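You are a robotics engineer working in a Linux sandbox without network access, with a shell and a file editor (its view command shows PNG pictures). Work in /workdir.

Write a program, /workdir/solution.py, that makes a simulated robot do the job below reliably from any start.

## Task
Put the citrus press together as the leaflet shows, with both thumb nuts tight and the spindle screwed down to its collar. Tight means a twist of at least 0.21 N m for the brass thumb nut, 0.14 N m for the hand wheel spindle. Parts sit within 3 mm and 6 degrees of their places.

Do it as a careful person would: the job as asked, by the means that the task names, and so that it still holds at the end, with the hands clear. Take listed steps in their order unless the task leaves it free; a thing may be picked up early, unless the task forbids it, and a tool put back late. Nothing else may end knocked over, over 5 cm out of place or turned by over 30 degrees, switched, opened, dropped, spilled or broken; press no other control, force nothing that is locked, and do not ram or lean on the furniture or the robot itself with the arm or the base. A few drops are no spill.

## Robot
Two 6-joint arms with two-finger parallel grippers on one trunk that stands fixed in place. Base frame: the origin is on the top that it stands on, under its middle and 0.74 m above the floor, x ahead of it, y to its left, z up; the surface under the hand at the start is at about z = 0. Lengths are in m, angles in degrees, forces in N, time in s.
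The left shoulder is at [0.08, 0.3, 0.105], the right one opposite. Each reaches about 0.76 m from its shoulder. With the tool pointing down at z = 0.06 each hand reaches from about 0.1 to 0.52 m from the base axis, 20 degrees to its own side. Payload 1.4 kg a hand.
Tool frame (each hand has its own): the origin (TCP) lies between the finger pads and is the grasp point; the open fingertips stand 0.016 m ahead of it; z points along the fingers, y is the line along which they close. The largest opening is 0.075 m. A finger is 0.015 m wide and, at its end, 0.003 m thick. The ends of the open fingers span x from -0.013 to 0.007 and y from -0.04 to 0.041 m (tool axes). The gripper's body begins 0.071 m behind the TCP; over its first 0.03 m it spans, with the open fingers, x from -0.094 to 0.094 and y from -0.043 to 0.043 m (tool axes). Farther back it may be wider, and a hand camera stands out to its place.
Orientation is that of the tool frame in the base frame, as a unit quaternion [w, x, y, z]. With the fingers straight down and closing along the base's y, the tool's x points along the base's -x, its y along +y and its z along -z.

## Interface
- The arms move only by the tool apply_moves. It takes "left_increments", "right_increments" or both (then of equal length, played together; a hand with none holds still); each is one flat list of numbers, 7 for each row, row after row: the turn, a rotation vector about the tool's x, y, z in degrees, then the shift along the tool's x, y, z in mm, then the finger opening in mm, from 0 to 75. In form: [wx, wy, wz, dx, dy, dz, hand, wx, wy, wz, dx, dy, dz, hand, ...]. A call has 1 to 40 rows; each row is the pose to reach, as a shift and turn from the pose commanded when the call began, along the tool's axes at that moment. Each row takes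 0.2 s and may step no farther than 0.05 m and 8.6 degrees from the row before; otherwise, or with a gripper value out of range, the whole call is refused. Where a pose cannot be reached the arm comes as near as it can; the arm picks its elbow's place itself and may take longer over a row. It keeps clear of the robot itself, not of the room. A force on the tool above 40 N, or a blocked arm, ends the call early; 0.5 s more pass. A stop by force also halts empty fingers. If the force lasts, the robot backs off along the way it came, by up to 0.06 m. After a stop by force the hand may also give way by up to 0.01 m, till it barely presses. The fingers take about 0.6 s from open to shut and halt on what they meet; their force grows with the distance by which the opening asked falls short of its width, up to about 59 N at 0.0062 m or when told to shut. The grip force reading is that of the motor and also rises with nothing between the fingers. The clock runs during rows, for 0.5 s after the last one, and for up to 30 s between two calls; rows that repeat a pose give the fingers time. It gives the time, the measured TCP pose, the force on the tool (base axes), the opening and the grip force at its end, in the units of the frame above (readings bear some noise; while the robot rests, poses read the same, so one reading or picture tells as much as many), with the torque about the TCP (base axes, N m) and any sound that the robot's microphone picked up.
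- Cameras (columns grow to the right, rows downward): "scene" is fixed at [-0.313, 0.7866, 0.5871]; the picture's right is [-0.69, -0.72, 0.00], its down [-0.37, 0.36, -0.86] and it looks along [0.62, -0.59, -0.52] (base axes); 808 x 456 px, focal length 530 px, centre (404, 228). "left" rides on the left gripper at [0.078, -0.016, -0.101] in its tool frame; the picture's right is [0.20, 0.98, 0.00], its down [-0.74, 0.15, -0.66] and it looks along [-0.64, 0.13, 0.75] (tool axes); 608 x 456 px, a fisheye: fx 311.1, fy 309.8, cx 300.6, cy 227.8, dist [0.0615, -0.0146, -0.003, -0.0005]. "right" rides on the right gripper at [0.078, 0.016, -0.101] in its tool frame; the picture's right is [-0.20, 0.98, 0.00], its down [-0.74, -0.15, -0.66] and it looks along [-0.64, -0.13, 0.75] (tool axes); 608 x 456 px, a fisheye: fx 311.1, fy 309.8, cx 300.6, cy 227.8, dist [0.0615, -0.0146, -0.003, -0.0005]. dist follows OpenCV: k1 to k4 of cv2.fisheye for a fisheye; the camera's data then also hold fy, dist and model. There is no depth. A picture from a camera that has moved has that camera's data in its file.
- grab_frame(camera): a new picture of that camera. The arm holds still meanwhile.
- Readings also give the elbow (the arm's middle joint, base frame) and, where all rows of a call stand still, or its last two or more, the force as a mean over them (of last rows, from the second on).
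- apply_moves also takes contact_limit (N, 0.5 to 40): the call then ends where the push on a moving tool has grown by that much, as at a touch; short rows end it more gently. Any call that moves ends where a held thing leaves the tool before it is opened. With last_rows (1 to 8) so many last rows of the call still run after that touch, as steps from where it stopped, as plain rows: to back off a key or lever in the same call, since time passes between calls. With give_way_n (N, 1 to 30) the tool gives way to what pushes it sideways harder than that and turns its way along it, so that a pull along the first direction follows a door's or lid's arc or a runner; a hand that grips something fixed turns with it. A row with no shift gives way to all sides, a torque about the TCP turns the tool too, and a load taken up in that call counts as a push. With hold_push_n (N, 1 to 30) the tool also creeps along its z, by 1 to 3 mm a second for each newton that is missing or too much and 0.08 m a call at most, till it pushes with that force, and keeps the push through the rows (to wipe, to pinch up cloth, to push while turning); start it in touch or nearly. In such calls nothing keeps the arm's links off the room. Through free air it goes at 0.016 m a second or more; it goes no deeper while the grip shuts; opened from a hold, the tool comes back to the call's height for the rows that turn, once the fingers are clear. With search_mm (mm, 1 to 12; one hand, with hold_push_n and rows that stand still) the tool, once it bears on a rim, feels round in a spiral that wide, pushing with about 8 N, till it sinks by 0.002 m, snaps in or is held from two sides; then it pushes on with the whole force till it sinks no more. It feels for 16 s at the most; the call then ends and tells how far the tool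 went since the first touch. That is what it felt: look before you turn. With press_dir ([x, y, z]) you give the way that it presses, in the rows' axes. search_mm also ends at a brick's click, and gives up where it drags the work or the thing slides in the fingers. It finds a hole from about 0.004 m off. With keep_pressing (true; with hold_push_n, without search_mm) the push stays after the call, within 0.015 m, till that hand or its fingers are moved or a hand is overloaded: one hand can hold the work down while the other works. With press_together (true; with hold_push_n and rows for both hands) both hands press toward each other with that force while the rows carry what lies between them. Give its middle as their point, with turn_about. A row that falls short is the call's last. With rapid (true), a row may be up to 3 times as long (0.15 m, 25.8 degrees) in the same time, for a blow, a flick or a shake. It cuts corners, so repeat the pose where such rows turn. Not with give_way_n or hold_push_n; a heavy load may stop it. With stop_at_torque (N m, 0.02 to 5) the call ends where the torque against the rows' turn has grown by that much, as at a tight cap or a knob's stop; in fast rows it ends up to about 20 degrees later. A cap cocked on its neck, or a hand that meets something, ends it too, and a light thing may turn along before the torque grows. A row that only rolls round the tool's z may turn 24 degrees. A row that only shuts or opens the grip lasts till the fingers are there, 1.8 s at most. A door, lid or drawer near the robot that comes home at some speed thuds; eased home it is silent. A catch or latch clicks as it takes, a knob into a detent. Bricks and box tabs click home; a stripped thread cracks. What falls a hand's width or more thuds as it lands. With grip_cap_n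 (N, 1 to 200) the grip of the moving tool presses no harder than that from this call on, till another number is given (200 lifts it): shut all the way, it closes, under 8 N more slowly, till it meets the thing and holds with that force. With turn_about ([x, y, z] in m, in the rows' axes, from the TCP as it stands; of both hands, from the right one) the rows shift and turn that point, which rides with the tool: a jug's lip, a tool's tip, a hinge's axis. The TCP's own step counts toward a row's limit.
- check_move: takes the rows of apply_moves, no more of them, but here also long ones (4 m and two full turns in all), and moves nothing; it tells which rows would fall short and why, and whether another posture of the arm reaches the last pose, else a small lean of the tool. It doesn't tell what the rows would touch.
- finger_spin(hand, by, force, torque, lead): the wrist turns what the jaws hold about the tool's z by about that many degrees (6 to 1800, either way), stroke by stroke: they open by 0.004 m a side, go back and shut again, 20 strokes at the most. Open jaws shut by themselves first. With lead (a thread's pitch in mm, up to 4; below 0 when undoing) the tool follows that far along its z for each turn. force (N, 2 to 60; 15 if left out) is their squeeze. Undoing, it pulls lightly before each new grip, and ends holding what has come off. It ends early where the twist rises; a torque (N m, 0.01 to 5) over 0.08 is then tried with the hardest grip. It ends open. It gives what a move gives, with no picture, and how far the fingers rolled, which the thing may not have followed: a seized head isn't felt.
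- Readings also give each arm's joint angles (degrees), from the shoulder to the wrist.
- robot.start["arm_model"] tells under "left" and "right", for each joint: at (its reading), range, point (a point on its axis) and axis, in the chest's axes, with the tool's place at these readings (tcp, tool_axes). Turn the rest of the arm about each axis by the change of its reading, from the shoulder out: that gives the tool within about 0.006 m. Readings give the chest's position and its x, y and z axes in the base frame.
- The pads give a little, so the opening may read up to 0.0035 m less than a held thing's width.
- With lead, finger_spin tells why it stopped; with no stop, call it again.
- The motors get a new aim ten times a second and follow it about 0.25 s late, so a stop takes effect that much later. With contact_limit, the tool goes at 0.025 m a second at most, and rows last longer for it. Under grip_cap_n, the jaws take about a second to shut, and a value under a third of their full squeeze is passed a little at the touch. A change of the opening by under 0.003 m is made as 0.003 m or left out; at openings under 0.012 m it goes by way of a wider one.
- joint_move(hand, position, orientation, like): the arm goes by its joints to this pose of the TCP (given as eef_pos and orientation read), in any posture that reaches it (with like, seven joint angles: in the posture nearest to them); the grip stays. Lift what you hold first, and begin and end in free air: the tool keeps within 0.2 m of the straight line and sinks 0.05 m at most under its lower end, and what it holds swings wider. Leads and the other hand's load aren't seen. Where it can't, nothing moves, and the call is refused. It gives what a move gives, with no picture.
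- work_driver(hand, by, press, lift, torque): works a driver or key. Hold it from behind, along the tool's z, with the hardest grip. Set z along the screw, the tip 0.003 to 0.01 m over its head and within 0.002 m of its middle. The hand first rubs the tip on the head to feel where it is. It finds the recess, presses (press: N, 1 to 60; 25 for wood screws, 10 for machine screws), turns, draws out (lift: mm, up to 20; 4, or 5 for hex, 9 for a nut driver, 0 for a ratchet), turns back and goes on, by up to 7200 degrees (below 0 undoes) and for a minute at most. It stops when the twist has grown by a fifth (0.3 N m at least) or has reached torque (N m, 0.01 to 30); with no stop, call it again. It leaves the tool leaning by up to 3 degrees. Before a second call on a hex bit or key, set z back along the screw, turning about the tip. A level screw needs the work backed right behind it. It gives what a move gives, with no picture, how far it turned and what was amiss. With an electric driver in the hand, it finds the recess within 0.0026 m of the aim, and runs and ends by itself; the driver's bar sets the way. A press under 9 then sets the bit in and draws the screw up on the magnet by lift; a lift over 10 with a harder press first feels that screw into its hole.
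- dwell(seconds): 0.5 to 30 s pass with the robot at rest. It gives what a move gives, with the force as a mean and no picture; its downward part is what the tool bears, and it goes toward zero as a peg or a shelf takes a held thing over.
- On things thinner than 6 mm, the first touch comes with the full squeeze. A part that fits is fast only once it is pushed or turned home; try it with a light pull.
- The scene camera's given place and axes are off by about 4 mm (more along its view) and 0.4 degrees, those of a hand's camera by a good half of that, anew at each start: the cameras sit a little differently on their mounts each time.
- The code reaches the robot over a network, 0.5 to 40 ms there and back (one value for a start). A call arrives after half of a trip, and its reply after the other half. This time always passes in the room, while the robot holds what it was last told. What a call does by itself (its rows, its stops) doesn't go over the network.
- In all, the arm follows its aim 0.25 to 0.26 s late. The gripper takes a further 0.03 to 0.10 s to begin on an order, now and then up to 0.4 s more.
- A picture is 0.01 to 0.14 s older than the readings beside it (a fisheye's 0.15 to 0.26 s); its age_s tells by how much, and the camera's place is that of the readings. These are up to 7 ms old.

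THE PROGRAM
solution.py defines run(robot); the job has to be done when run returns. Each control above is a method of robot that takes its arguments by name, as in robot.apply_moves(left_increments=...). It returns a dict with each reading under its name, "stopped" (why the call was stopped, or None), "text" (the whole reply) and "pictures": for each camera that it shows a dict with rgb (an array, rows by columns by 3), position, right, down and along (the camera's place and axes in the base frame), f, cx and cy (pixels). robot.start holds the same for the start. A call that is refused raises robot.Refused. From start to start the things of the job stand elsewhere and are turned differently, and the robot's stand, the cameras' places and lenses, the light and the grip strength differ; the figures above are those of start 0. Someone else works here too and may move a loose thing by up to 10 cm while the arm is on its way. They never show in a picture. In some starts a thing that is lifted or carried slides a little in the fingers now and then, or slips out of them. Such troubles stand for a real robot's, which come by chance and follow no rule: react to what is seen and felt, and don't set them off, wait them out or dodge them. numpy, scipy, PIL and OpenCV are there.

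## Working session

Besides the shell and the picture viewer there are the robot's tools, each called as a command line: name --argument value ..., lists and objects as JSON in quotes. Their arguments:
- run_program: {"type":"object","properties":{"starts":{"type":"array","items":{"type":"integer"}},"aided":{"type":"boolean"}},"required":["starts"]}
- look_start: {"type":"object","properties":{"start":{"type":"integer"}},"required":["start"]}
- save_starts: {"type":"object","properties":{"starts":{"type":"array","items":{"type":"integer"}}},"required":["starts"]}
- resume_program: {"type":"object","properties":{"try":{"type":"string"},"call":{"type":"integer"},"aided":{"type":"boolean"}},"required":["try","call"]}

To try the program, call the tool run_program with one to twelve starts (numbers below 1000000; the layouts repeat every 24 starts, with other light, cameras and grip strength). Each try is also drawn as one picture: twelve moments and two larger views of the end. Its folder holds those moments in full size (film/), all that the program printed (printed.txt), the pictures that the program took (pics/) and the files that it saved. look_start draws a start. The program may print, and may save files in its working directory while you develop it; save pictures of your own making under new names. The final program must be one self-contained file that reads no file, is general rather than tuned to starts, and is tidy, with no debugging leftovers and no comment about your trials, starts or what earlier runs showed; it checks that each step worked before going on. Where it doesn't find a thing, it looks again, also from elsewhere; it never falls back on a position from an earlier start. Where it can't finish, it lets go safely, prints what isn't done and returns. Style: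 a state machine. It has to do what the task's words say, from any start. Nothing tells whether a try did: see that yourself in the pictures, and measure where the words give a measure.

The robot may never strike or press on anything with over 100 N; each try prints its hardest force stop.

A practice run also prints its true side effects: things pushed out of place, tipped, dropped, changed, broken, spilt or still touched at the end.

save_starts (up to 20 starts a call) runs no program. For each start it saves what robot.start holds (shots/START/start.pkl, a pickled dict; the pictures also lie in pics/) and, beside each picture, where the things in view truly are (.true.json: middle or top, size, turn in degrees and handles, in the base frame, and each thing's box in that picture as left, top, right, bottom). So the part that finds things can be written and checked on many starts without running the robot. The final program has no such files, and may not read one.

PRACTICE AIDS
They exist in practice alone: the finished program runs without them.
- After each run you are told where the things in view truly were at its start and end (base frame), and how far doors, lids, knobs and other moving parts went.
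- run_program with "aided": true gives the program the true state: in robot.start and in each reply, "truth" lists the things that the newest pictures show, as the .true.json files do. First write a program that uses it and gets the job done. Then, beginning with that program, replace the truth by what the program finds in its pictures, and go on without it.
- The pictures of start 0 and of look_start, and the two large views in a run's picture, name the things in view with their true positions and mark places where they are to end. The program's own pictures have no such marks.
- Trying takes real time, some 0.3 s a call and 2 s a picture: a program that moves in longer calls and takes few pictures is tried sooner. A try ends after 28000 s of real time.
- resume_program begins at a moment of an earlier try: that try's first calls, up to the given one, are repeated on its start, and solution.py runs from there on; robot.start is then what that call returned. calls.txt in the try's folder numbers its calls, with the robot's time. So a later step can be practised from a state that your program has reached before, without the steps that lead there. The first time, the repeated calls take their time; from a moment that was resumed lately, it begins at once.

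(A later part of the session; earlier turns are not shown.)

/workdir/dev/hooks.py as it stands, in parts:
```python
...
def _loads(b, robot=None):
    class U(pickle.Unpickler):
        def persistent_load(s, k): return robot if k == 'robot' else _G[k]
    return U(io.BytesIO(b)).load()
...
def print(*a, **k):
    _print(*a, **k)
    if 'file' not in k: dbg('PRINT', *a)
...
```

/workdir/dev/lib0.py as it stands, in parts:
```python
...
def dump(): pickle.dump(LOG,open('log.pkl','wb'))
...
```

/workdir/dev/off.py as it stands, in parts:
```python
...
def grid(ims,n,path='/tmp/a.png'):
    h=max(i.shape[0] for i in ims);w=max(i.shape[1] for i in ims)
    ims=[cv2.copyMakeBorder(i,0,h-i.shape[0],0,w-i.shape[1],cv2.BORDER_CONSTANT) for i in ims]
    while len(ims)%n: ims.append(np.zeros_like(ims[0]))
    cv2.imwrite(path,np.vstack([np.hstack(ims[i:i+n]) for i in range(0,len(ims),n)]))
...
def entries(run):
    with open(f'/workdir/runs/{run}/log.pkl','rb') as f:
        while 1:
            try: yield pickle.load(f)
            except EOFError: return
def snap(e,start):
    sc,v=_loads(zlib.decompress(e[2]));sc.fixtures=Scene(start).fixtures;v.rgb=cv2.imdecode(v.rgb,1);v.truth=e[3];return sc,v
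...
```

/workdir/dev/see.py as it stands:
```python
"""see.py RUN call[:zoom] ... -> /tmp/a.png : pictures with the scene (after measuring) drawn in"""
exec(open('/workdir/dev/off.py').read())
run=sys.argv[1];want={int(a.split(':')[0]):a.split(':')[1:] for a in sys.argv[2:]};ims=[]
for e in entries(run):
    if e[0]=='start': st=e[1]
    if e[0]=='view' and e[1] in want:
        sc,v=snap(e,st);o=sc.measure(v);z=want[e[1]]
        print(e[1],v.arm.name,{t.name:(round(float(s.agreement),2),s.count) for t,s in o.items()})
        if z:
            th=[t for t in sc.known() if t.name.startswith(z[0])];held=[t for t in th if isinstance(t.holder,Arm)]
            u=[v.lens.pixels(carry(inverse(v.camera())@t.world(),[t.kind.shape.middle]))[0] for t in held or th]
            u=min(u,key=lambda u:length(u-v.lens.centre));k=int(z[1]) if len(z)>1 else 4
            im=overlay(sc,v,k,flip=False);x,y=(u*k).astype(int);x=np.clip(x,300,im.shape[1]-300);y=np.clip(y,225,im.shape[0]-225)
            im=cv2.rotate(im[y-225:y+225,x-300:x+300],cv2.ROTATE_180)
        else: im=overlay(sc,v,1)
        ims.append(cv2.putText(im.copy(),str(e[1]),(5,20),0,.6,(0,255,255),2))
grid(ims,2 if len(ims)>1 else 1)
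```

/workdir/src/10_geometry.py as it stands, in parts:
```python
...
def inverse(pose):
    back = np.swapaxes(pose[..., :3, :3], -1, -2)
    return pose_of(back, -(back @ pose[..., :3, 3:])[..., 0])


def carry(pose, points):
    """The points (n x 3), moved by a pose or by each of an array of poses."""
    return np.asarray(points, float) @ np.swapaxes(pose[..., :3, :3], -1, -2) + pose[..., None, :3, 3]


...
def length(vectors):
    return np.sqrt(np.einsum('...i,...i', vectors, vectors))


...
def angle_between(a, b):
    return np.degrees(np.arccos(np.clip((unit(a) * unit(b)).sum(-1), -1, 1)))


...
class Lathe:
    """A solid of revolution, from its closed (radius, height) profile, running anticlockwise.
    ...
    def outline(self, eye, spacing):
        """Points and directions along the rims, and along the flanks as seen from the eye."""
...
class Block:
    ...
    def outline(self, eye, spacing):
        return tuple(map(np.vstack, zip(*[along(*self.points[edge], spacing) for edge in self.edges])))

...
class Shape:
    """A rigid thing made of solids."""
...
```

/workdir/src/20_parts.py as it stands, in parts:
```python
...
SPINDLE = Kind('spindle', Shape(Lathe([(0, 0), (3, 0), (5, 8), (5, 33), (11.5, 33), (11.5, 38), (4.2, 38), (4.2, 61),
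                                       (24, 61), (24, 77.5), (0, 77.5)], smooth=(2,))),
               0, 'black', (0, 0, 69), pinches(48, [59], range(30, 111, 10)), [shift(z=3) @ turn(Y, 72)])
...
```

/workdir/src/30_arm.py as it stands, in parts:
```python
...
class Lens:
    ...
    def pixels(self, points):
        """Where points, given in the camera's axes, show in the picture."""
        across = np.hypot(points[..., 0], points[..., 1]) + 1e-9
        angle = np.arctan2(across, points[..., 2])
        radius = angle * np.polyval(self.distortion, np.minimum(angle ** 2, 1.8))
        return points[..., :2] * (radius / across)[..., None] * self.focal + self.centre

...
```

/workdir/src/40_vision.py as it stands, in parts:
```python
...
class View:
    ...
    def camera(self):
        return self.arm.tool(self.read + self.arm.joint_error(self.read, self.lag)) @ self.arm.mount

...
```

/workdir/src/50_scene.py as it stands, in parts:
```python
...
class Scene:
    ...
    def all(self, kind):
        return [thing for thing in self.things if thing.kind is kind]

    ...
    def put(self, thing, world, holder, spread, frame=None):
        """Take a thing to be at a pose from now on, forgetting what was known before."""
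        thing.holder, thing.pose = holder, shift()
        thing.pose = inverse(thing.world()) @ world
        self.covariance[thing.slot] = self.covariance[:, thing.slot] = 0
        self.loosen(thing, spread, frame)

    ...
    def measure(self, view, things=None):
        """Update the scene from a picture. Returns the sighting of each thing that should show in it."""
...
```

```bash
cd /workdir; grep -v '  see' runs/014_start2/dbg.txt | sed 's/  */ /g' | cut -c1-220
```

```text
[336 563s] st cpu 1
[337 569s] ease [24. 24. 21. -1. -1. -1. -1. -1. -1. -1. -1. -1. -1. -1. -1. -1. -1. -1. -1. -1. -1. -1. -1. -1. -1. -1. -1. -1. -1. -1. -1. -1. -1. -1. -1. -1. -1. 22. 24. 24. 24. 24. 24. 24. 24. 24. 23. 23.]
[337 569s] range 15.0 -82.5
[343 579s] lined h 18.78 [-1.68 1.17] open 26.7 42.6 T [0.02, 0.02, -0.04] F [1.8, -1.9, 1.1] [([175, 8, 254], -7.0, 1)] [([246, 7, 121], -180.0, 0)] [] 
[345 582s] down h 12.58 [-1.69 0.24] open 26.7 42.8 T [-0.08, -0.06, 0.03] F [0.0, 1.3, -1.0] [([175, 7, 248], -7.0, 1)] [([246, 7, 121], -180.0, 0)] [] 
[347 586s] jiggle h 8.14 [-2.67 0.05] open 26.7 42.2 T [0.18, 0.03, 0.02] F [0.2, -2.9, 2.1] [([174, 7, 243], -7.0, 0)] [([246, 7, 121], -180.0, 0)] [] 
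[349 588s] push h 8.05 [-2.62 -0.04] open 26.7 42.5 T [0.15, 0.05, -0.08] F [0.3, -3.3, 9.5] [([174, 7, 243], -8.0, 0)] [([246, 7, 121], -180.0, 0)] [] 
[351 594s] stroke 0 tq 0.42 h 8.16 [0.91 3.15] open 26.7 41.6 T [0.05, -0.05, 0.03] F [-1.2, 0.3, 0.4] [([174, 7, 243], -103.0, 0)] [([246, 7, 121], -180.0, 0)] [] 
[354 601s] back h 7.75 [-0.23 -0.27] open 49.6 0.1 T [0.0, 0.0, 0.06] F [-0.2, 0.6, -0.3] [([174, 7, 243], -103.0, 0)] [([246, 7, 121], -180.0, 0)] [] 
[357 607s] stroke 1 tq 0.42 h 7.30 [0.11 0.36] open 27.0 26.6 T [-0.01, -0.14, 0.1] F [-3.6, 0.0, 0.2] [([174, 7, 243], 161.0, 0)] [([246, 7, 121], -180.0, 0)] [] 
[360 612s] back h 7.29 [-0.24 -0.17] open 49.9 0.0 T [0.02, 0.03, -0.09] F [1.2, -1.1, 1.0] [([174, 7, 243], 161.0, 0)] [([246, 7, 121], -180.0, 0)] [] 
[363 618s] stroke 2 tq 0.15 h 7.00 [0.11 0.54] open 27.0 27.0 T [-0.11, -0.07, -0.11] F [4.9, -2.6, 8.6] [([174, 7, 242], 64.0, 0)] [([246, 7, 121], -180.0, 0)] [] 
[366 623s] back h 6.91 [-0.22 -0.26] open 49.9 0.1 T [-0.01, -0.03, 0.0] F [0.6, 1.9, -2.5] [([174, 7, 242], 64.0, 0)] [([246, 7, 121], -180.0, 0)] [] 
[369 630s] stroke 3 tq 0.06 h 6.38 [0.09 0.1 ] open 26.7 14.1 T [-0.09, -0.11, 0.01] F [-2.5, -0.2, 0.8] [([174, 7, 242], -35.0, 0)] [([246, 7, 121], -180.0, 0)] [] 
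[372 634s] back h 6.60 [-0.23 -0.13] open 49.9 0.1 T [-0.04, 0.06, -0.03] F [1.4, 2.5, -3.1] [([174, 7, 242], -35.0, 0)] [([246, 7, 121], -180.0, 0)] [] 
[375 641s] stroke 4 tq 0.16 h 6.29 [0.16 0.55] open 26.7 12.5 T [0.1, 0.11, 0.03] F [5.1, -2.4, 6.1] [([174, 7, 242], -130.0, 0)] [([246, 7, 121], -180.0, 0)] [] 
[378 646s] back h 6.21 [-0.23 -0.12] open 49.9 0.2 T [0.06, -0.02, 0.02] F [-0.7, -3.5, 2.8] [([174, 7, 242], -130.0, 0)] [([246, 7, 121], -180.0, 0)] [] 
[381 653s] stroke 5 tq 0.90 h 5.91 [0.14 0.44] open 27.3 15.0 T [0.0, -0.02, 0.04] F [-4.7, 4.2, -0.3] [([174, 7, 241], 134.0, 0)] [([246, 7, 121], -180.0, 0)] [] 
[384 658s] back h 5.97 [-0.25 -0.1 ] open 50.2 0.0 T [0.06, -0.02, 0.01] F [-0.8, -3.0, 0.7] [([174, 7, 241], 134.0, 0)] [([246, 7, 121], -180.0, 0)] [] 
[387 664s] stroke 6 tq 0.21 h 5.48 [0.15 0.05] open 27.3 14.4 T [0.1, 0.07, 0.05] F [4.6, -1.8, 5.0] [([174, 7, 241], 37.0, 0)] [([246, 7, 121], -180.0, 0)] [] 
[390 669s] back h 5.54 [-0.21 -0.14] open 50.5 0.0 T [0.07, -0.02, -0.02] F [-0.6, -2.5, 1.7] [([174, 7, 241], 37.0, 0)] [([246, 7, 121], -180.0, 0)] [] 
[393 676s] stroke 7 tq 0.22 h 5.29 [0.08 0.59] open 27.0 15.1 T [-0.09, -0.07, 0.0] F [-1.6, 0.5, 0.3] [([174, 7, 241], -60.0, 0)] [([246, 7, 121], -180.0, 0)] [] 
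[396 681s] back h 5.25 [-0.25 -0.16] open 50.2 0.0 T [0.03, 0.0, -0.03] F [-0.3, 1.4, -0.9] [([174, 7, 241], -60.0, 0)] [([246, 7, 121], -180.0, 0)] [] 
[399 687s] stroke 8 tq 0.81 h 4.80 [0.23 0.61] open 26.7 13.6 T [-0.08, 0.01, 0.0] F [-3.3, 2.0, -0.1] [([174, 7, 240], -157.0, 0)] [([246, 7, 121], -180.0, 0)] [] 
[402 692s] back h 4.83 [-0.25 -0.26] open 49.6 0.0 T [-0.11, 0.08, -0.07] F [1.5, 4.0, -4.2] [([174, 7, 240], -157.0, 0)] [([246, 7, 121], -180.0, 0)] [] 
[405 698s] stroke 9 tq 0.21 h 4.53 [ 0.04 -0.05] open 27.0 14.1 T [0.13, -0.08, 0.05] F [0.9, -1.9, 1.7] [([174, 7, 240], 107.0, 0)] [([246, 7, 121], -180.0, 0)] [] 
[408 703s] back h 4.60 [-0.2 -0.21] open 49.9 0.1 T [0.01, -0.02, 0.02] F [-1.0, -0.8, 0.4] [([174, 7, 240], 107.0, 0)] [([246, 7, 121], -180.0, 0)] [] 
[411 710s] stroke 10 tq 0.77 h 4.24 [0.13 0.24] open 27.3 14.8 T [-0.02, 0.01, 0.02] F [-1.1, 0.4, -1.1] [([174, 7, 240], 11.0, 0)] [([246, 7, 121], -180.0, 0)] [] 
[414 715s] back h 4.21 [-0.24 -0.15] open 50.2 0.0 T [-0.02, 0.05, -0.06] F [1.0, 0.4, -0.4] [([174, 7, 240], 11.0, 0)] [([246, 7, 121], -180.0, 0)] [] 
[417 722s] stroke 11 tq 0.29 h 3.76 [0.13 0.08] open 27.3 13.7 T [-0.02, -0.08, 0.09] F [-2.9, 0.5, 0.6] [([174, 7, 239], -86.0, 0)] [([246, 7, 121], -180.0, 0)] [] 
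[420 726s] back h 3.88 [-0.22 -0.23] open 50.2 0.1 T [-0.05, 0.11, -0.13] F [1.6, 3.2, -4.4] [([174, 7, 239], -86.0, 0)] [([246, 7, 121], -180.0, 0)] [] 
[423 733s] stroke 12 tq 0.20 h 3.68 [0.15 1.16] open 27.0 13.4 T [0.05, -0.17, 0.15] F [-2.4, 0.2, -0.7] [([174, 7, 239], 176.0, 0)] [([246, 7, 121], -180.0, 0)] [] 
[426 738s] back h 3.66 [-0.21 -0.15] open 49.9 0.0 T [-0.01, -0.03, 0.0] F [-0.6, 0.2, -0.9] [([174, 7, 239], 176.0, 0)] [([246, 7, 121], -180.0, 0)] [] 
[429 744s] stroke 13 tq 0.19 h 3.12 [ 0.02 -0.11] open 26.7 13.6 T [0.11, 0.09, 0.05] F [0.6, -2.1, 0.5] [([174, 7, 239], 81.0, 0)] [([246, 7, 121], -180.0, 0)] [] 
[432 749s] back h 3.23 [-0.22 -0.13] open 49.6 0.0 T [-0.04, 0.02, -0.07] F [0.8, 1.1, -1.5] [([174, 7, 239], 81.0, 0)] [([246, 7, 121], -180.0, 0)] [] 
[435 756s] stroke 14 tq 0.48 h 2.42 [-0.01 -0.29] open 27.0 13.0 T [-0.02, -0.05, 0.05] F [0.0, -0.6, -0.3] [([174, 7, 238], -15.0, 0)] [([246, 7, 121], -180.0, 0)] [] 
[438 761s] back h 2.78 [-0.22 -0.13] open 50.2 0.1 T [0.05, 0.04, -0.01] F [-0.1, -0.3, 0.3] [([174, 7, 238], -15.0, 0)] [([246, 7, 121], -180.0, 0)] [] 
[441 767s] stroke 15 tq -0.11 h 2.25 [0.27 0.21] open 27.3 14.6 T [-0.02, 0.02, -0.01] F [-1.0, -0.6, 0.5] [([174, 7, 238], -112.0, 0)] [([246, 7, 121], -180.0, 0)] [] 
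[444 772s] back h 2.45 [-0.2 -0.19] open 50.5 0.0 T [0.03, 0.0, -0.05] F [0.8, 1.9, -2.8] [([174, 7, 238], -112.0, 0)] [([246, 7, 121], -180.0, 0)] [] 
[447 779s] stroke 16 tq -0.03 h 1.80 [0.14 0.2 ] open 27.3 14.2 T [-0.12, 0.02, 0.02] F [-3.2, 2.0, 0.2] [([174, 7, 238], 151.0, 0)] [([246, 7, 121], -180.0, 0)] [] 
[450 784s] back h 2.44 [-0.23 -0.18] open 50.2 0.0 T [-0.08, -0.04, -0.07] F [2.3, 3.8, -4.4] [([174, 7, 238], 151.0, 0)] [([246, 7, 121], -180.0, 0)] [] 
[453 790s] stroke 17 tq 0.39 h 1.82 [-0.04 0.36] open 26.7 14.4 T [0.05, 0.05, 0.04] F [1.9, -1.8, 0.7] [([174, 7, 237], 53.0, 0)] [([246, 7, 121], -180.0, 0)] [] 
[456 795s] back h 1.75 [-0.21 -0.21] open 49.6 0.1 T [0.05, -0.06, 0.04] F [-0.1, -2.2, 1.3] [([174, 7, 237], 53.0, 0)] [([246, 7, 121], -180.0, 0)] [] 
[459 802s] stroke 18 tq 0.02 h 1.37 [-0. -0.31] open 27.0 13.8 T [-0.05, 0.01, -0.01] F [-1.0, 0.5, 0.0] [([174, 7, 237], -43.0, 0)] [([246, 7, 121], -180.0, 0)] [] 
[462 806s] back h 1.46 [-0.21 -0.21] open 49.9 0.1 T [-0.08, -0.02, -0.05] F [0.1, 4.4, -4.5] [([174, 7, 237], -43.0, 0)] [([246, 7, 121], -180.0, 0)] [] 
[465 813s] stroke 19 tq 0.01 h 1.03 [ 0.12 -0.06] open 27.3 14.2 T [0.12, -0.08, 0.08] F [0.4, -1.2, 1.1] [([174, 7, 237], -139.0, 0)] [([246, 7, 121], -180.0, 0)] [] 
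[468 818s] back h 1.22 [-0.22 -0.16] open 50.2 0.0 T [0.04, 0.05, -0.03] F [0.9, -1.2, 1.3] [([174, 7, 237], -139.0, 0)] [([246, 7, 121], -180.0, 0)] [] 
[471 825s] stroke 20 tq 0.41 h 0.85 [0.16 0.46] open 27.3 14.4 T [-0.1, -0.1, 0.05] F [-0.5, 1.3, 0.3] [([174, 7, 236], 124.0, 0)] [([246, 7, 121], -180.0, 0)] [] 
[474 830s] back h 0.77 [-0.24 -0.31] open 50.2 0.0 T [-0.02, 0.07, -0.04] F [0.0, 1.6, -1.9] [([174, 7, 236], 124.0, 0)] [([246, 7, 121], -180.0, 0)] [] 
[477 836s] stroke 21 tq -0.23 h 0.29 [0.25 0.41] open 26.7 13.5 T [-0.08, -0.08, 0.01] F [-1.3, -0.4, -1.0] [([174, 7, 236], 25.0, 0)] [([246, 7, 121], -180.0, 0)] [] 
[480 841s] back h 0.32 [-0.28 -0.14] open 49.9 0.1 T [0.05, 0.01, 0.04] F [-0.2, -2.6, 2.0] [([174, 7, 236], 25.0, 0)] [([246, 7, 121], -180.0, 0)] [] 
[483 848s] stroke 22 tq 0.32 h -0.34 [0.94 2.5 ] open 27.3 16.5 T [0.14, 0.09, 0.09] F [0.6, -0.7, 0.3] [([174, 7, 236], -20.0, 0)] [([246, 7, 121], -180.0, 0)] [] 
[486 853s] back h 0.38 [-0.13 -0.1 ] open 50.2 0.0 T [0.08, -0.06, 0.07] F [-0.8, -2.5, 0.5] [([174, 7, 236], -20.0, 0)] [([246, 7, 121], -180.0, 0)] [] 
[489 859s] stroke 23 tq 0.29 h 0.57 [0.75 2.07] open 27.3 13.4 T [0.11, 0.08, 0.05] F [0.7, -0.7, -0.6] [([174, 7, 236], -21.0, 0)] [([246, 7, 121], -180.0, 0)] [] 
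[492 864s] back h 0.40 [-0.22 -0.12] open 50.5 0.1 T [-0.03, 0.03, -0.08] F [2.2, 2.3, -2.4] [([174, 7, 236], -21.0, 0)] [([246, 7, 121], -180.0, 0)] [] 
[495 871s] stroke 24 tq -0.04 h 0.19 [-0.32 -0.99] open 27.3 13.7 T [-0.05, -0.18, 0.12] F [-3.0, 0.1, 0.5] [([174, 7, 236], -22.0, 0)] [([246, 7, 121], -180.0, 0)] [] 
[498 876s] back h 0.47 [-0.21 -0.18] open 50.5 0.1 T [-0.02, -0.08, 0.08] F [-0.5, -1.7, 1.0] [([174, 7, 236], -22.0, 0)] [([246, 7, 121], -180.0, 0)] [] 
```

```bash
cd /workdir; for r in 012_start2 013_start2 014_start2; do ls -l --time-style=full-iso runs/$r | awk '{print $7, $9}' | cut -c1-8,19- | tr '\n' ' '; echo; ls -l --time-style=full-iso runs/$r/pics | awk '{print substr($7,1,8), $9}' | sed -n '2p;$p'; done; du -sh runs; df -h . | tail -1; free -m | head -2; ls /tmp/bash_jobs*/ | wc -l
```

```text
  00:00:00 calls.txt 16:01:40 dbg.txt 16:02:18 film 00:00:00 film.png 16:01:40 log.pkl 16:01:40 pics 16:01:40 printed.txt 15:46:30 solution.py 
00:00:00 000_left.json
00:00:00 404_left.png
  00:00:00 calls.txt 16:17:26 dbg.txt 16:18:39 film 00:00:00 film.png 16:17:26 log.pkl 16:17:26 pics 16:17:26 printed.txt 16:04:37 solution.py 
00:00:00 380_left.json
00:00:00 445_right.png
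  00:00:00 calls.txt 16:33:57 dbg.txt 16:35:18 film 00:00:00 film.png 16:34:02 log.pkl 16:33:57 pics 16:34:02 printed.txt 16:21:34 solution.py 
00:00:00 384_left.json
00:00:00 550_left.png
1.1G	runs
/dev/vda        252G  2.6G   79G   4% /
               total        used        free      shared  buff/cache   available
Mem:            3984         333        3672          13         200        3650
1
```

```bash
cd /workdir; python3 dev/see.py 012_start0 50 53 62 65; python3 - <<'E'
exec(open('/workdir/dev/off.py').read())
for e in entries('012_start0'):
    if e[0]=='view' and e[1]>44: print(e[1],[t['centre'] for t in e[3] if 'cup' in t['name']],end='; ')
E
```

```text
50 right {'base': (0.7, 131), 'leaflet': (0.66, 71), 'yoke': (0.68, 129), 'sieve': (0.84, 139), 'nut': (0.78, 35), 'cup': (0.65, 160)}
53 right {'base': (0.82, 19), 'yoke': (0.64, 55), 'sieve': (0.84, 143), 'cone': (0.5, 26), 'nut': (0.7, 41), 'funnel': (0.56, 91), 'cup': (0.06, 235)}
62 right {'base': (0.64, 286), 'sieve': (0.32, 130), 'nut': (0.73, 49), 'cradle': (0.63, 127), 'funnel': (0.63, 246), 'cup': (0.63, 176)}
65 right {'base': (0.6, 190), 'sieve': (0.77, 113), 'nut': (0.72, 63), 'cradle': (0.55, 19), 'funnel': (0.59, 189), 'cup': (0.55, 245)}
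46 [[0.166, 0.151, 0.025]]; 48 [[0.166, 0.151, 0.025]]; 50 [[0.166, 0.151, 0.025]]; 53 [[0.205, 0.084, 0.025]]; 56 [[0.205, 0.084, 0.025]]; 58 [[0.205, 0.084, 0.025]]; 60 [[0.205, 0.084, 0.025]]; 62 [[0.205, 0.084, 0.025]]; 65 [[0.205, 0.084, 0.025]]; 69 [[0.204, 0.084, 0.095]]; 72 [[0.305, 0.028, 0.047]]; 74 [[0.306, 0.028, 0.053]]; 
```

View /tmp/a.png

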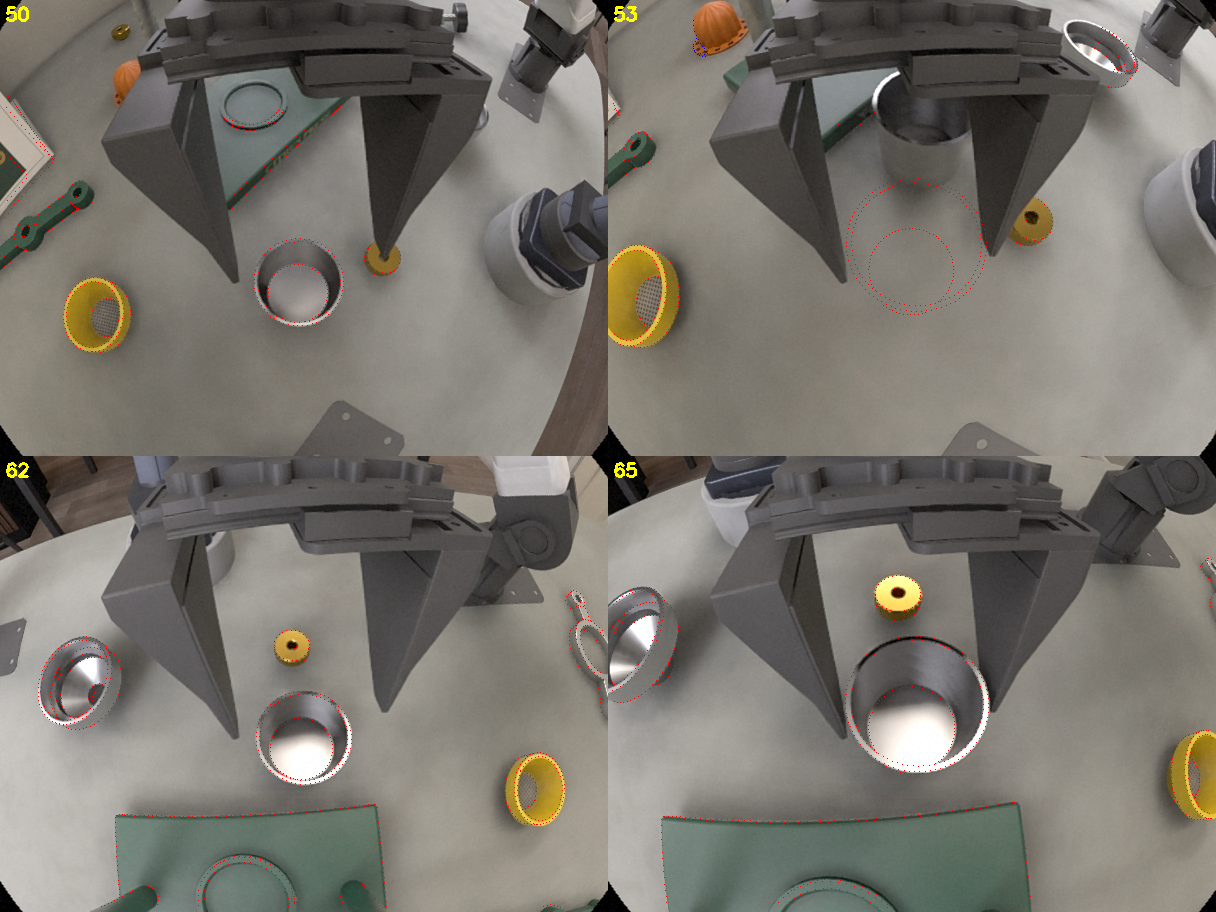

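```bash
cd /workdir; cat > /tmp/t.py <<'E'
exec(open('/workdir/dev/off.py').read())
import os
best=[]
for run in sorted(os.listdir('/workdir/runs')):
    if run[:3] not in('011','012') or not os.path.exists(f'/workdir/runs/{run}/log.pkl'): continue
    for e in entries(run):
        if e[0]=='start': st=e[1]
        if e[0]=='view' and e[3]:
            t=[t for t in e[3] if 'spindle' in t['name']]
            if not t or 'box' not in t[0]: continue
            b=t[0]['box']
            if b[0]>5 and b[1]>5 and b[2]<600 and b[3]<450: best.append((max(b[2]-b[0],b[3]-b[1]),run,e[1],b,t[0]['tilt']))
best.sort(reverse=True);print(best[:12]);pickle.dump(best,open('/tmp/best.pkl','wb'))
E
python3 /tmp/t.py; python3 - <<'E'
exec(open('/workdir/dev/off.py').read())
for e in entries('012_start0'):
    if e[0]=='view': print(e[3][:1]);break
E
```

```text
[]
[{'name': 'press base', 'centre': [0.307, 0.029, 0.121], 'size': [0.19, 0.12, 0.241], 'yaw': -95.0, 'tilt': 0, 'foot_top_z': [0.0, 0.241]}]
```

```bash
cd /workdir; cat > /tmp/t.py <<'E'
exec(open('/workdir/dev/off.py').read())
import os
best=[]
for run in sorted(os.listdir('/workdir/runs')):
    if run[:3] not in('011','012') or not os.path.exists(f'/workdir/runs/{run}/log.pkl'): continue
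    for e in entries(run):
        if e[0]=='start': st=e[1]
        if e[0]=='view' and e[3]:
            t=[t for t in e[3] if 'spindle' in t['name']]
            if not t: continue
            sc,v=_loads(zlib.decompress(e[2]));p=carry(inverse(v.camera()),[np.array(t[0]['centre'])*1000])[0];u=v.lens.pixels(p)
            if 50<u[0]<560 and 50<u[1]<400 and length(p)<330:
                im=cv2.imdecode(v.rgb,1)[int(u[1])-50:int(u[1])+50,int(u[0])-50:int(u[0])+50,::-1]
                best.append((length(p),run,e[1],cv2.putText(cv2.rotate(cv2.resize((255*(im/255.)**.6).astype(np.uint8),None,fx=3,fy=3,interpolation=cv2.INTER_CUBIC),cv2.ROTATE_180),f'{run[2:]} {e[1]} {length(p):.0f}',(3,12),0,.45,(0,255,255))))
best.sort(key=lambda b:b[0]);grid([b[3] for b in best[:12]],4)
E
python3 /tmp/t.py
```

```text
Traceback (most recent call last):
  File "/tmp/t.py", line 11, in <module>
    sc,v=_loads(zlib.decompress(e[2]));p=carry(inverse(v.camera()),[np.array(t[0]['centre'])*1000])[0];u=v.lens.pixels(p)
                                                                                                         ^^^^^^
AttributeError: 'View' object has no attribute 'lens'
```

View /tmp/a.png

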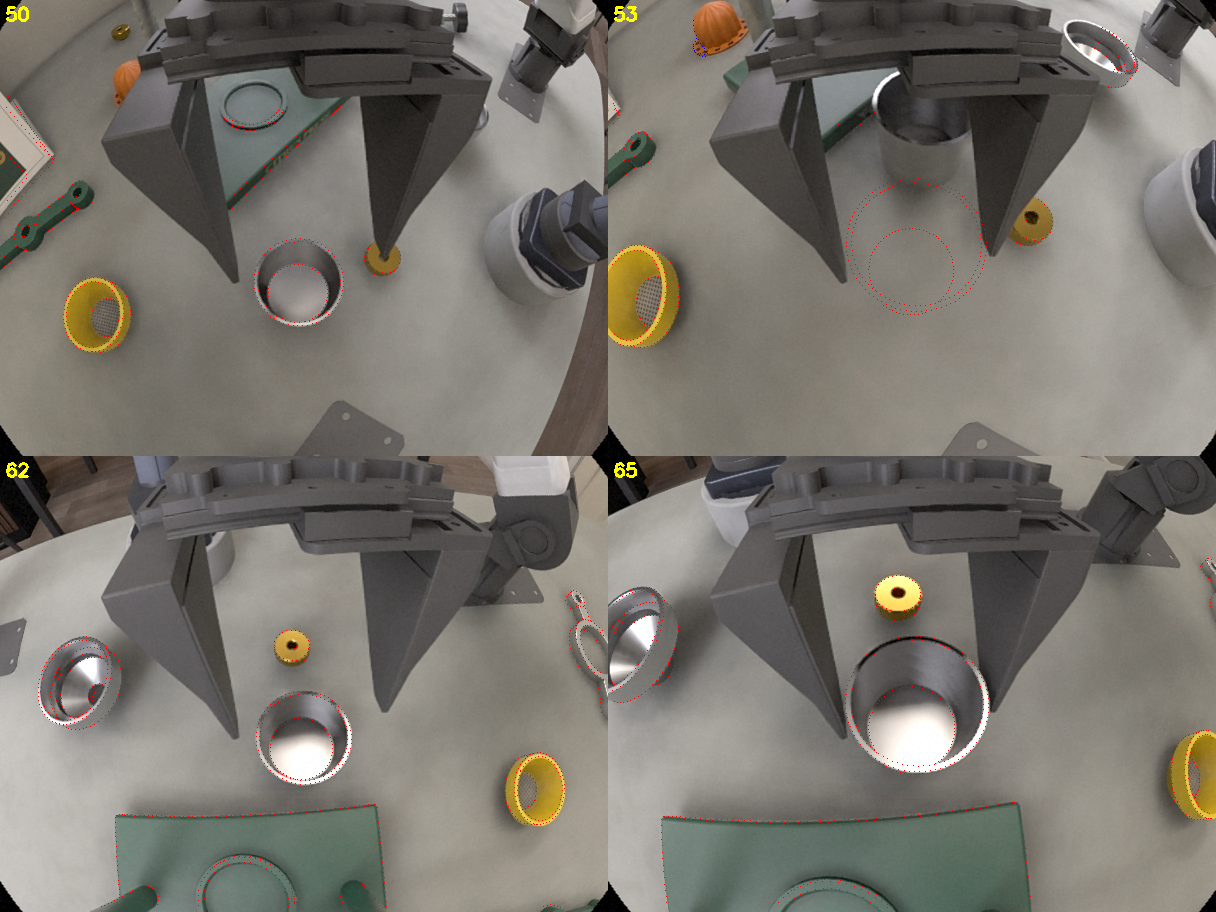

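```bash
cd /workdir; sed -i 's/v.lens.pixels/v.arm.lens.pixels/' /tmp/t.py; python3 /tmp/t.py
```

```text
Traceback (most recent call last):
  File "/tmp/t.py", line 11, in <module>
    sc,v=_loads(zlib.decompress(e[2]));p=carry(inverse(v.camera()),[np.array(t[0]['centre'])*1000])[0];u=v.arm.lens.pixels(p)
                                                                                                         ^^^^^^^^^^
AttributeError: 'Arm' object has no attribute 'lens'
```

View /tmp/a.png

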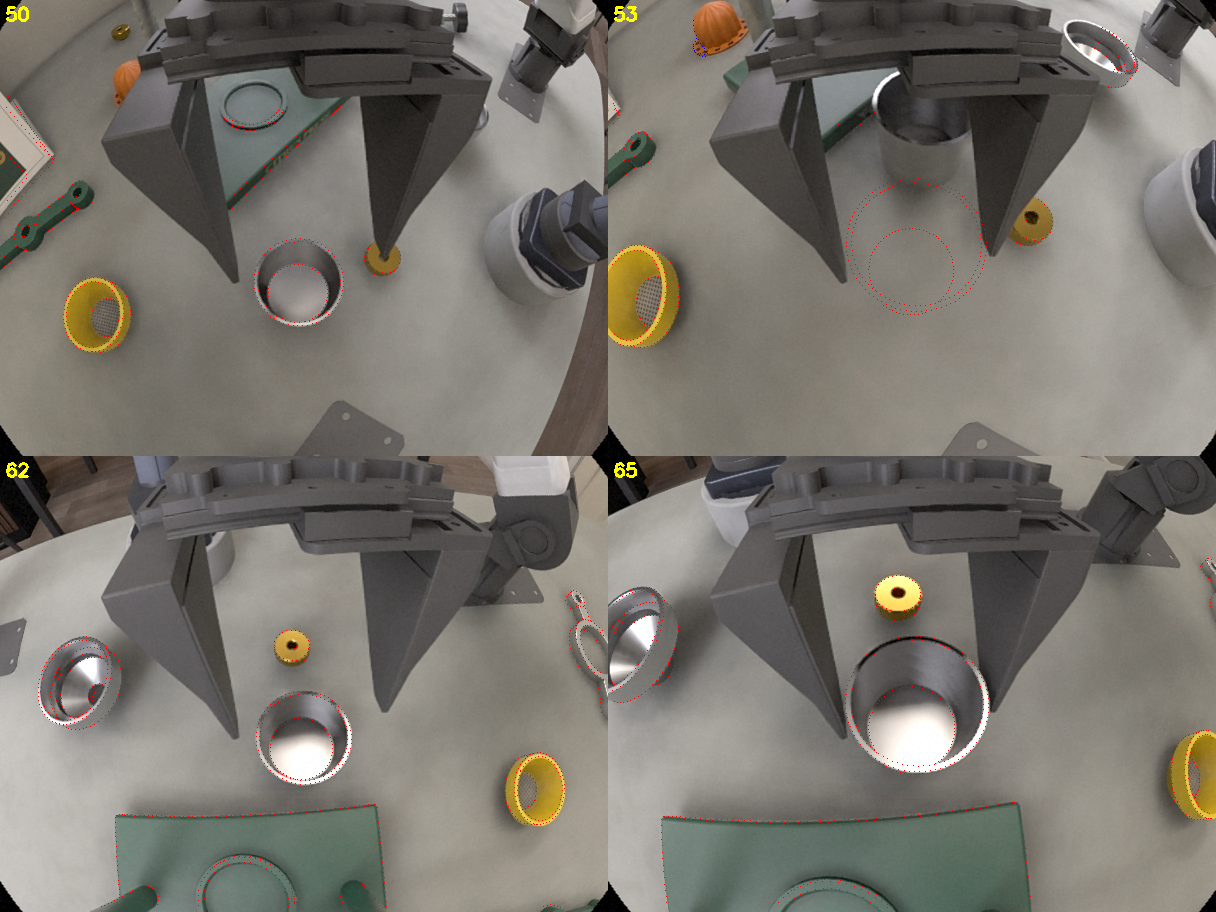

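```bash
cd /workdir; sed -i "s/v.arm.lens.pixels/Lens(st['pictures'][v.arm.name]).pixels/" /tmp/t.py; rm /tmp/a.png; python3 /tmp/t.py; ls /tmp/a.png
```

```text
/tmp/a.png
```

View /tmp/a.png

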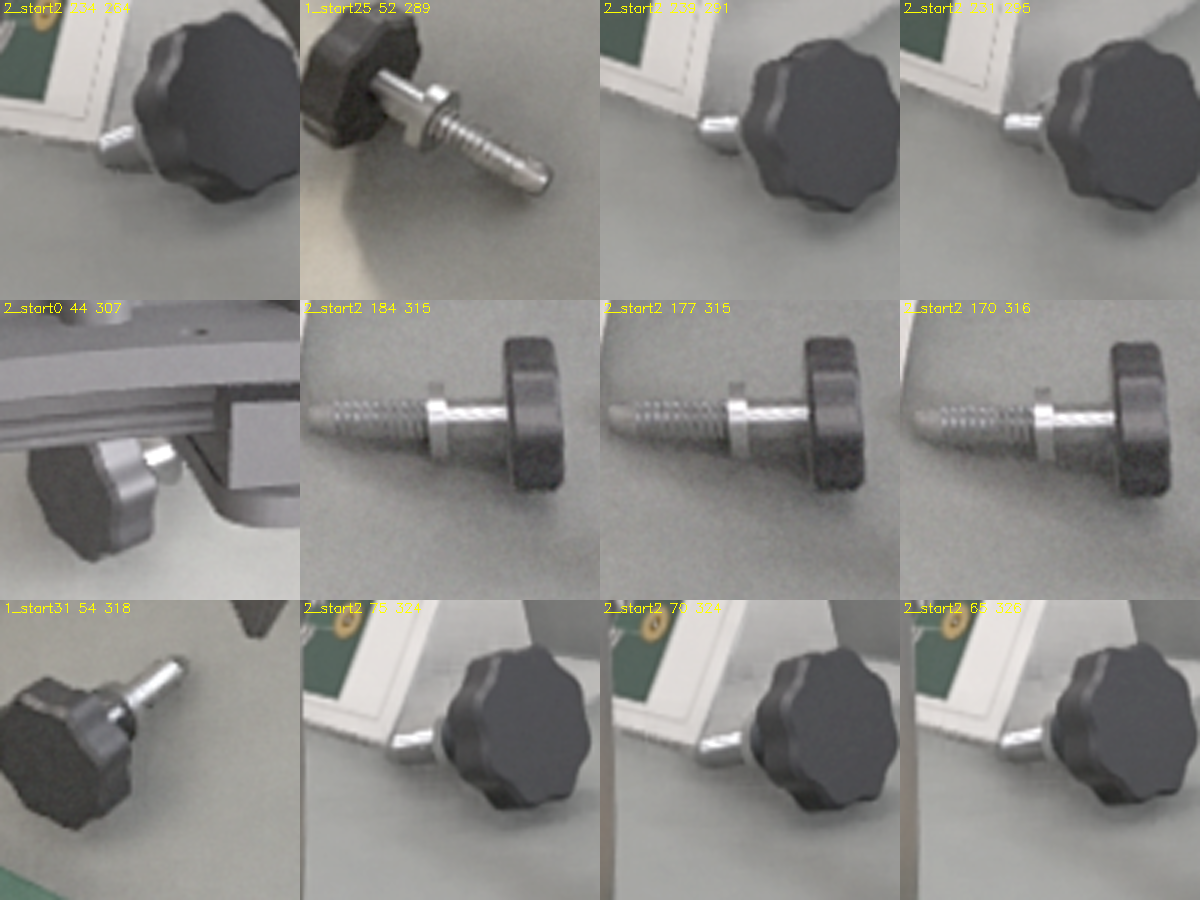

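```bash
cd /workdir; cat > /tmp/t.py <<'E'
exec(open('/workdir/dev/off.py').read())
SPINDLE.shape=Shape(Lathe([(0, 0), (3.4, 0), (5, 4), (5, 36), (12, 36), (12, 42), (5, 42), (5, 62), (24, 62), (24, 77.5), (0, 77.5)], smooth=(2,)))
V={}
for e in entries('012_start2'):
    if e[0]=='start': st=e[1]
    if e[0]=='view' and e[1] in (184,177,234,75,353,340,224,210,160): V[e[1]]=snap(e,st)
pose=None;cov=None
for it in range(3):
  for k,(sc,v) in V.items():
    th=sc.all(SPINDLE)[0]
    if pose is None: pose=th.pose;sc.put(th,pose,None,[4,4,4,3,3,2]);cov=sc.covariance[th.slot,th.slot].copy()
    sc.put(th,pose,None,[0]*6);sc.covariance[th.slot,th.slot]=cov*1.3
    s=sc.measure(v,[th]).get(th);pose=th.pose;cov=sc.covariance[th.slot,th.slot].copy()
    if it==2: print(k,s and round(s.agreement,2),end='; ')
print(pose[:3,2:].T,angle_between(pose[:3,2],np.eye(3)[2]))
ims=[]
for k in (184,234,353):
    sc,v=V[k];th=sc.all(SPINDLE)[0];th.pose=pose;K=5
    u=(v.lens.pixels(carry(inverse(v.camera())@pose,[(0,0,40)]))[0]*K).astype(int)
    im=cv2.resize((255*(v.rgb[:,:,::-1]/255.)**.6).astype(np.uint8),None,fx=K,fy=K,interpolation=cv2.INTER_CUBIC)
    P,_=SPINDLE.shape.outline(carry(inverse(pose),[v.camera()[:3,3]])[0],1.5)
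    for p in v.lens.pixels(carry(inverse(v.camera())@pose,P)): cv2.circle(im,tuple(((p+.5)*K).astype(int).tolist()),1,(0,0,255),-1)
    im=cv2.copyMakeBorder(im,300,300,300,300,0);u+=300
    ims.append(im[u[1]-150:u[1]+150,u[0]-230:u[0]+230])
grid(ims,3)
E
rm /tmp/a.png; python3 /tmp/t.py
```

```text
75 0.33; 177 0.44; 184 0.43; 210 None; 234 0.36; 340 None; 353 0.33; [[ -0.09  -0.93   0.35]
 [479.51 137.35   1.38]] 69.47963399834596
```

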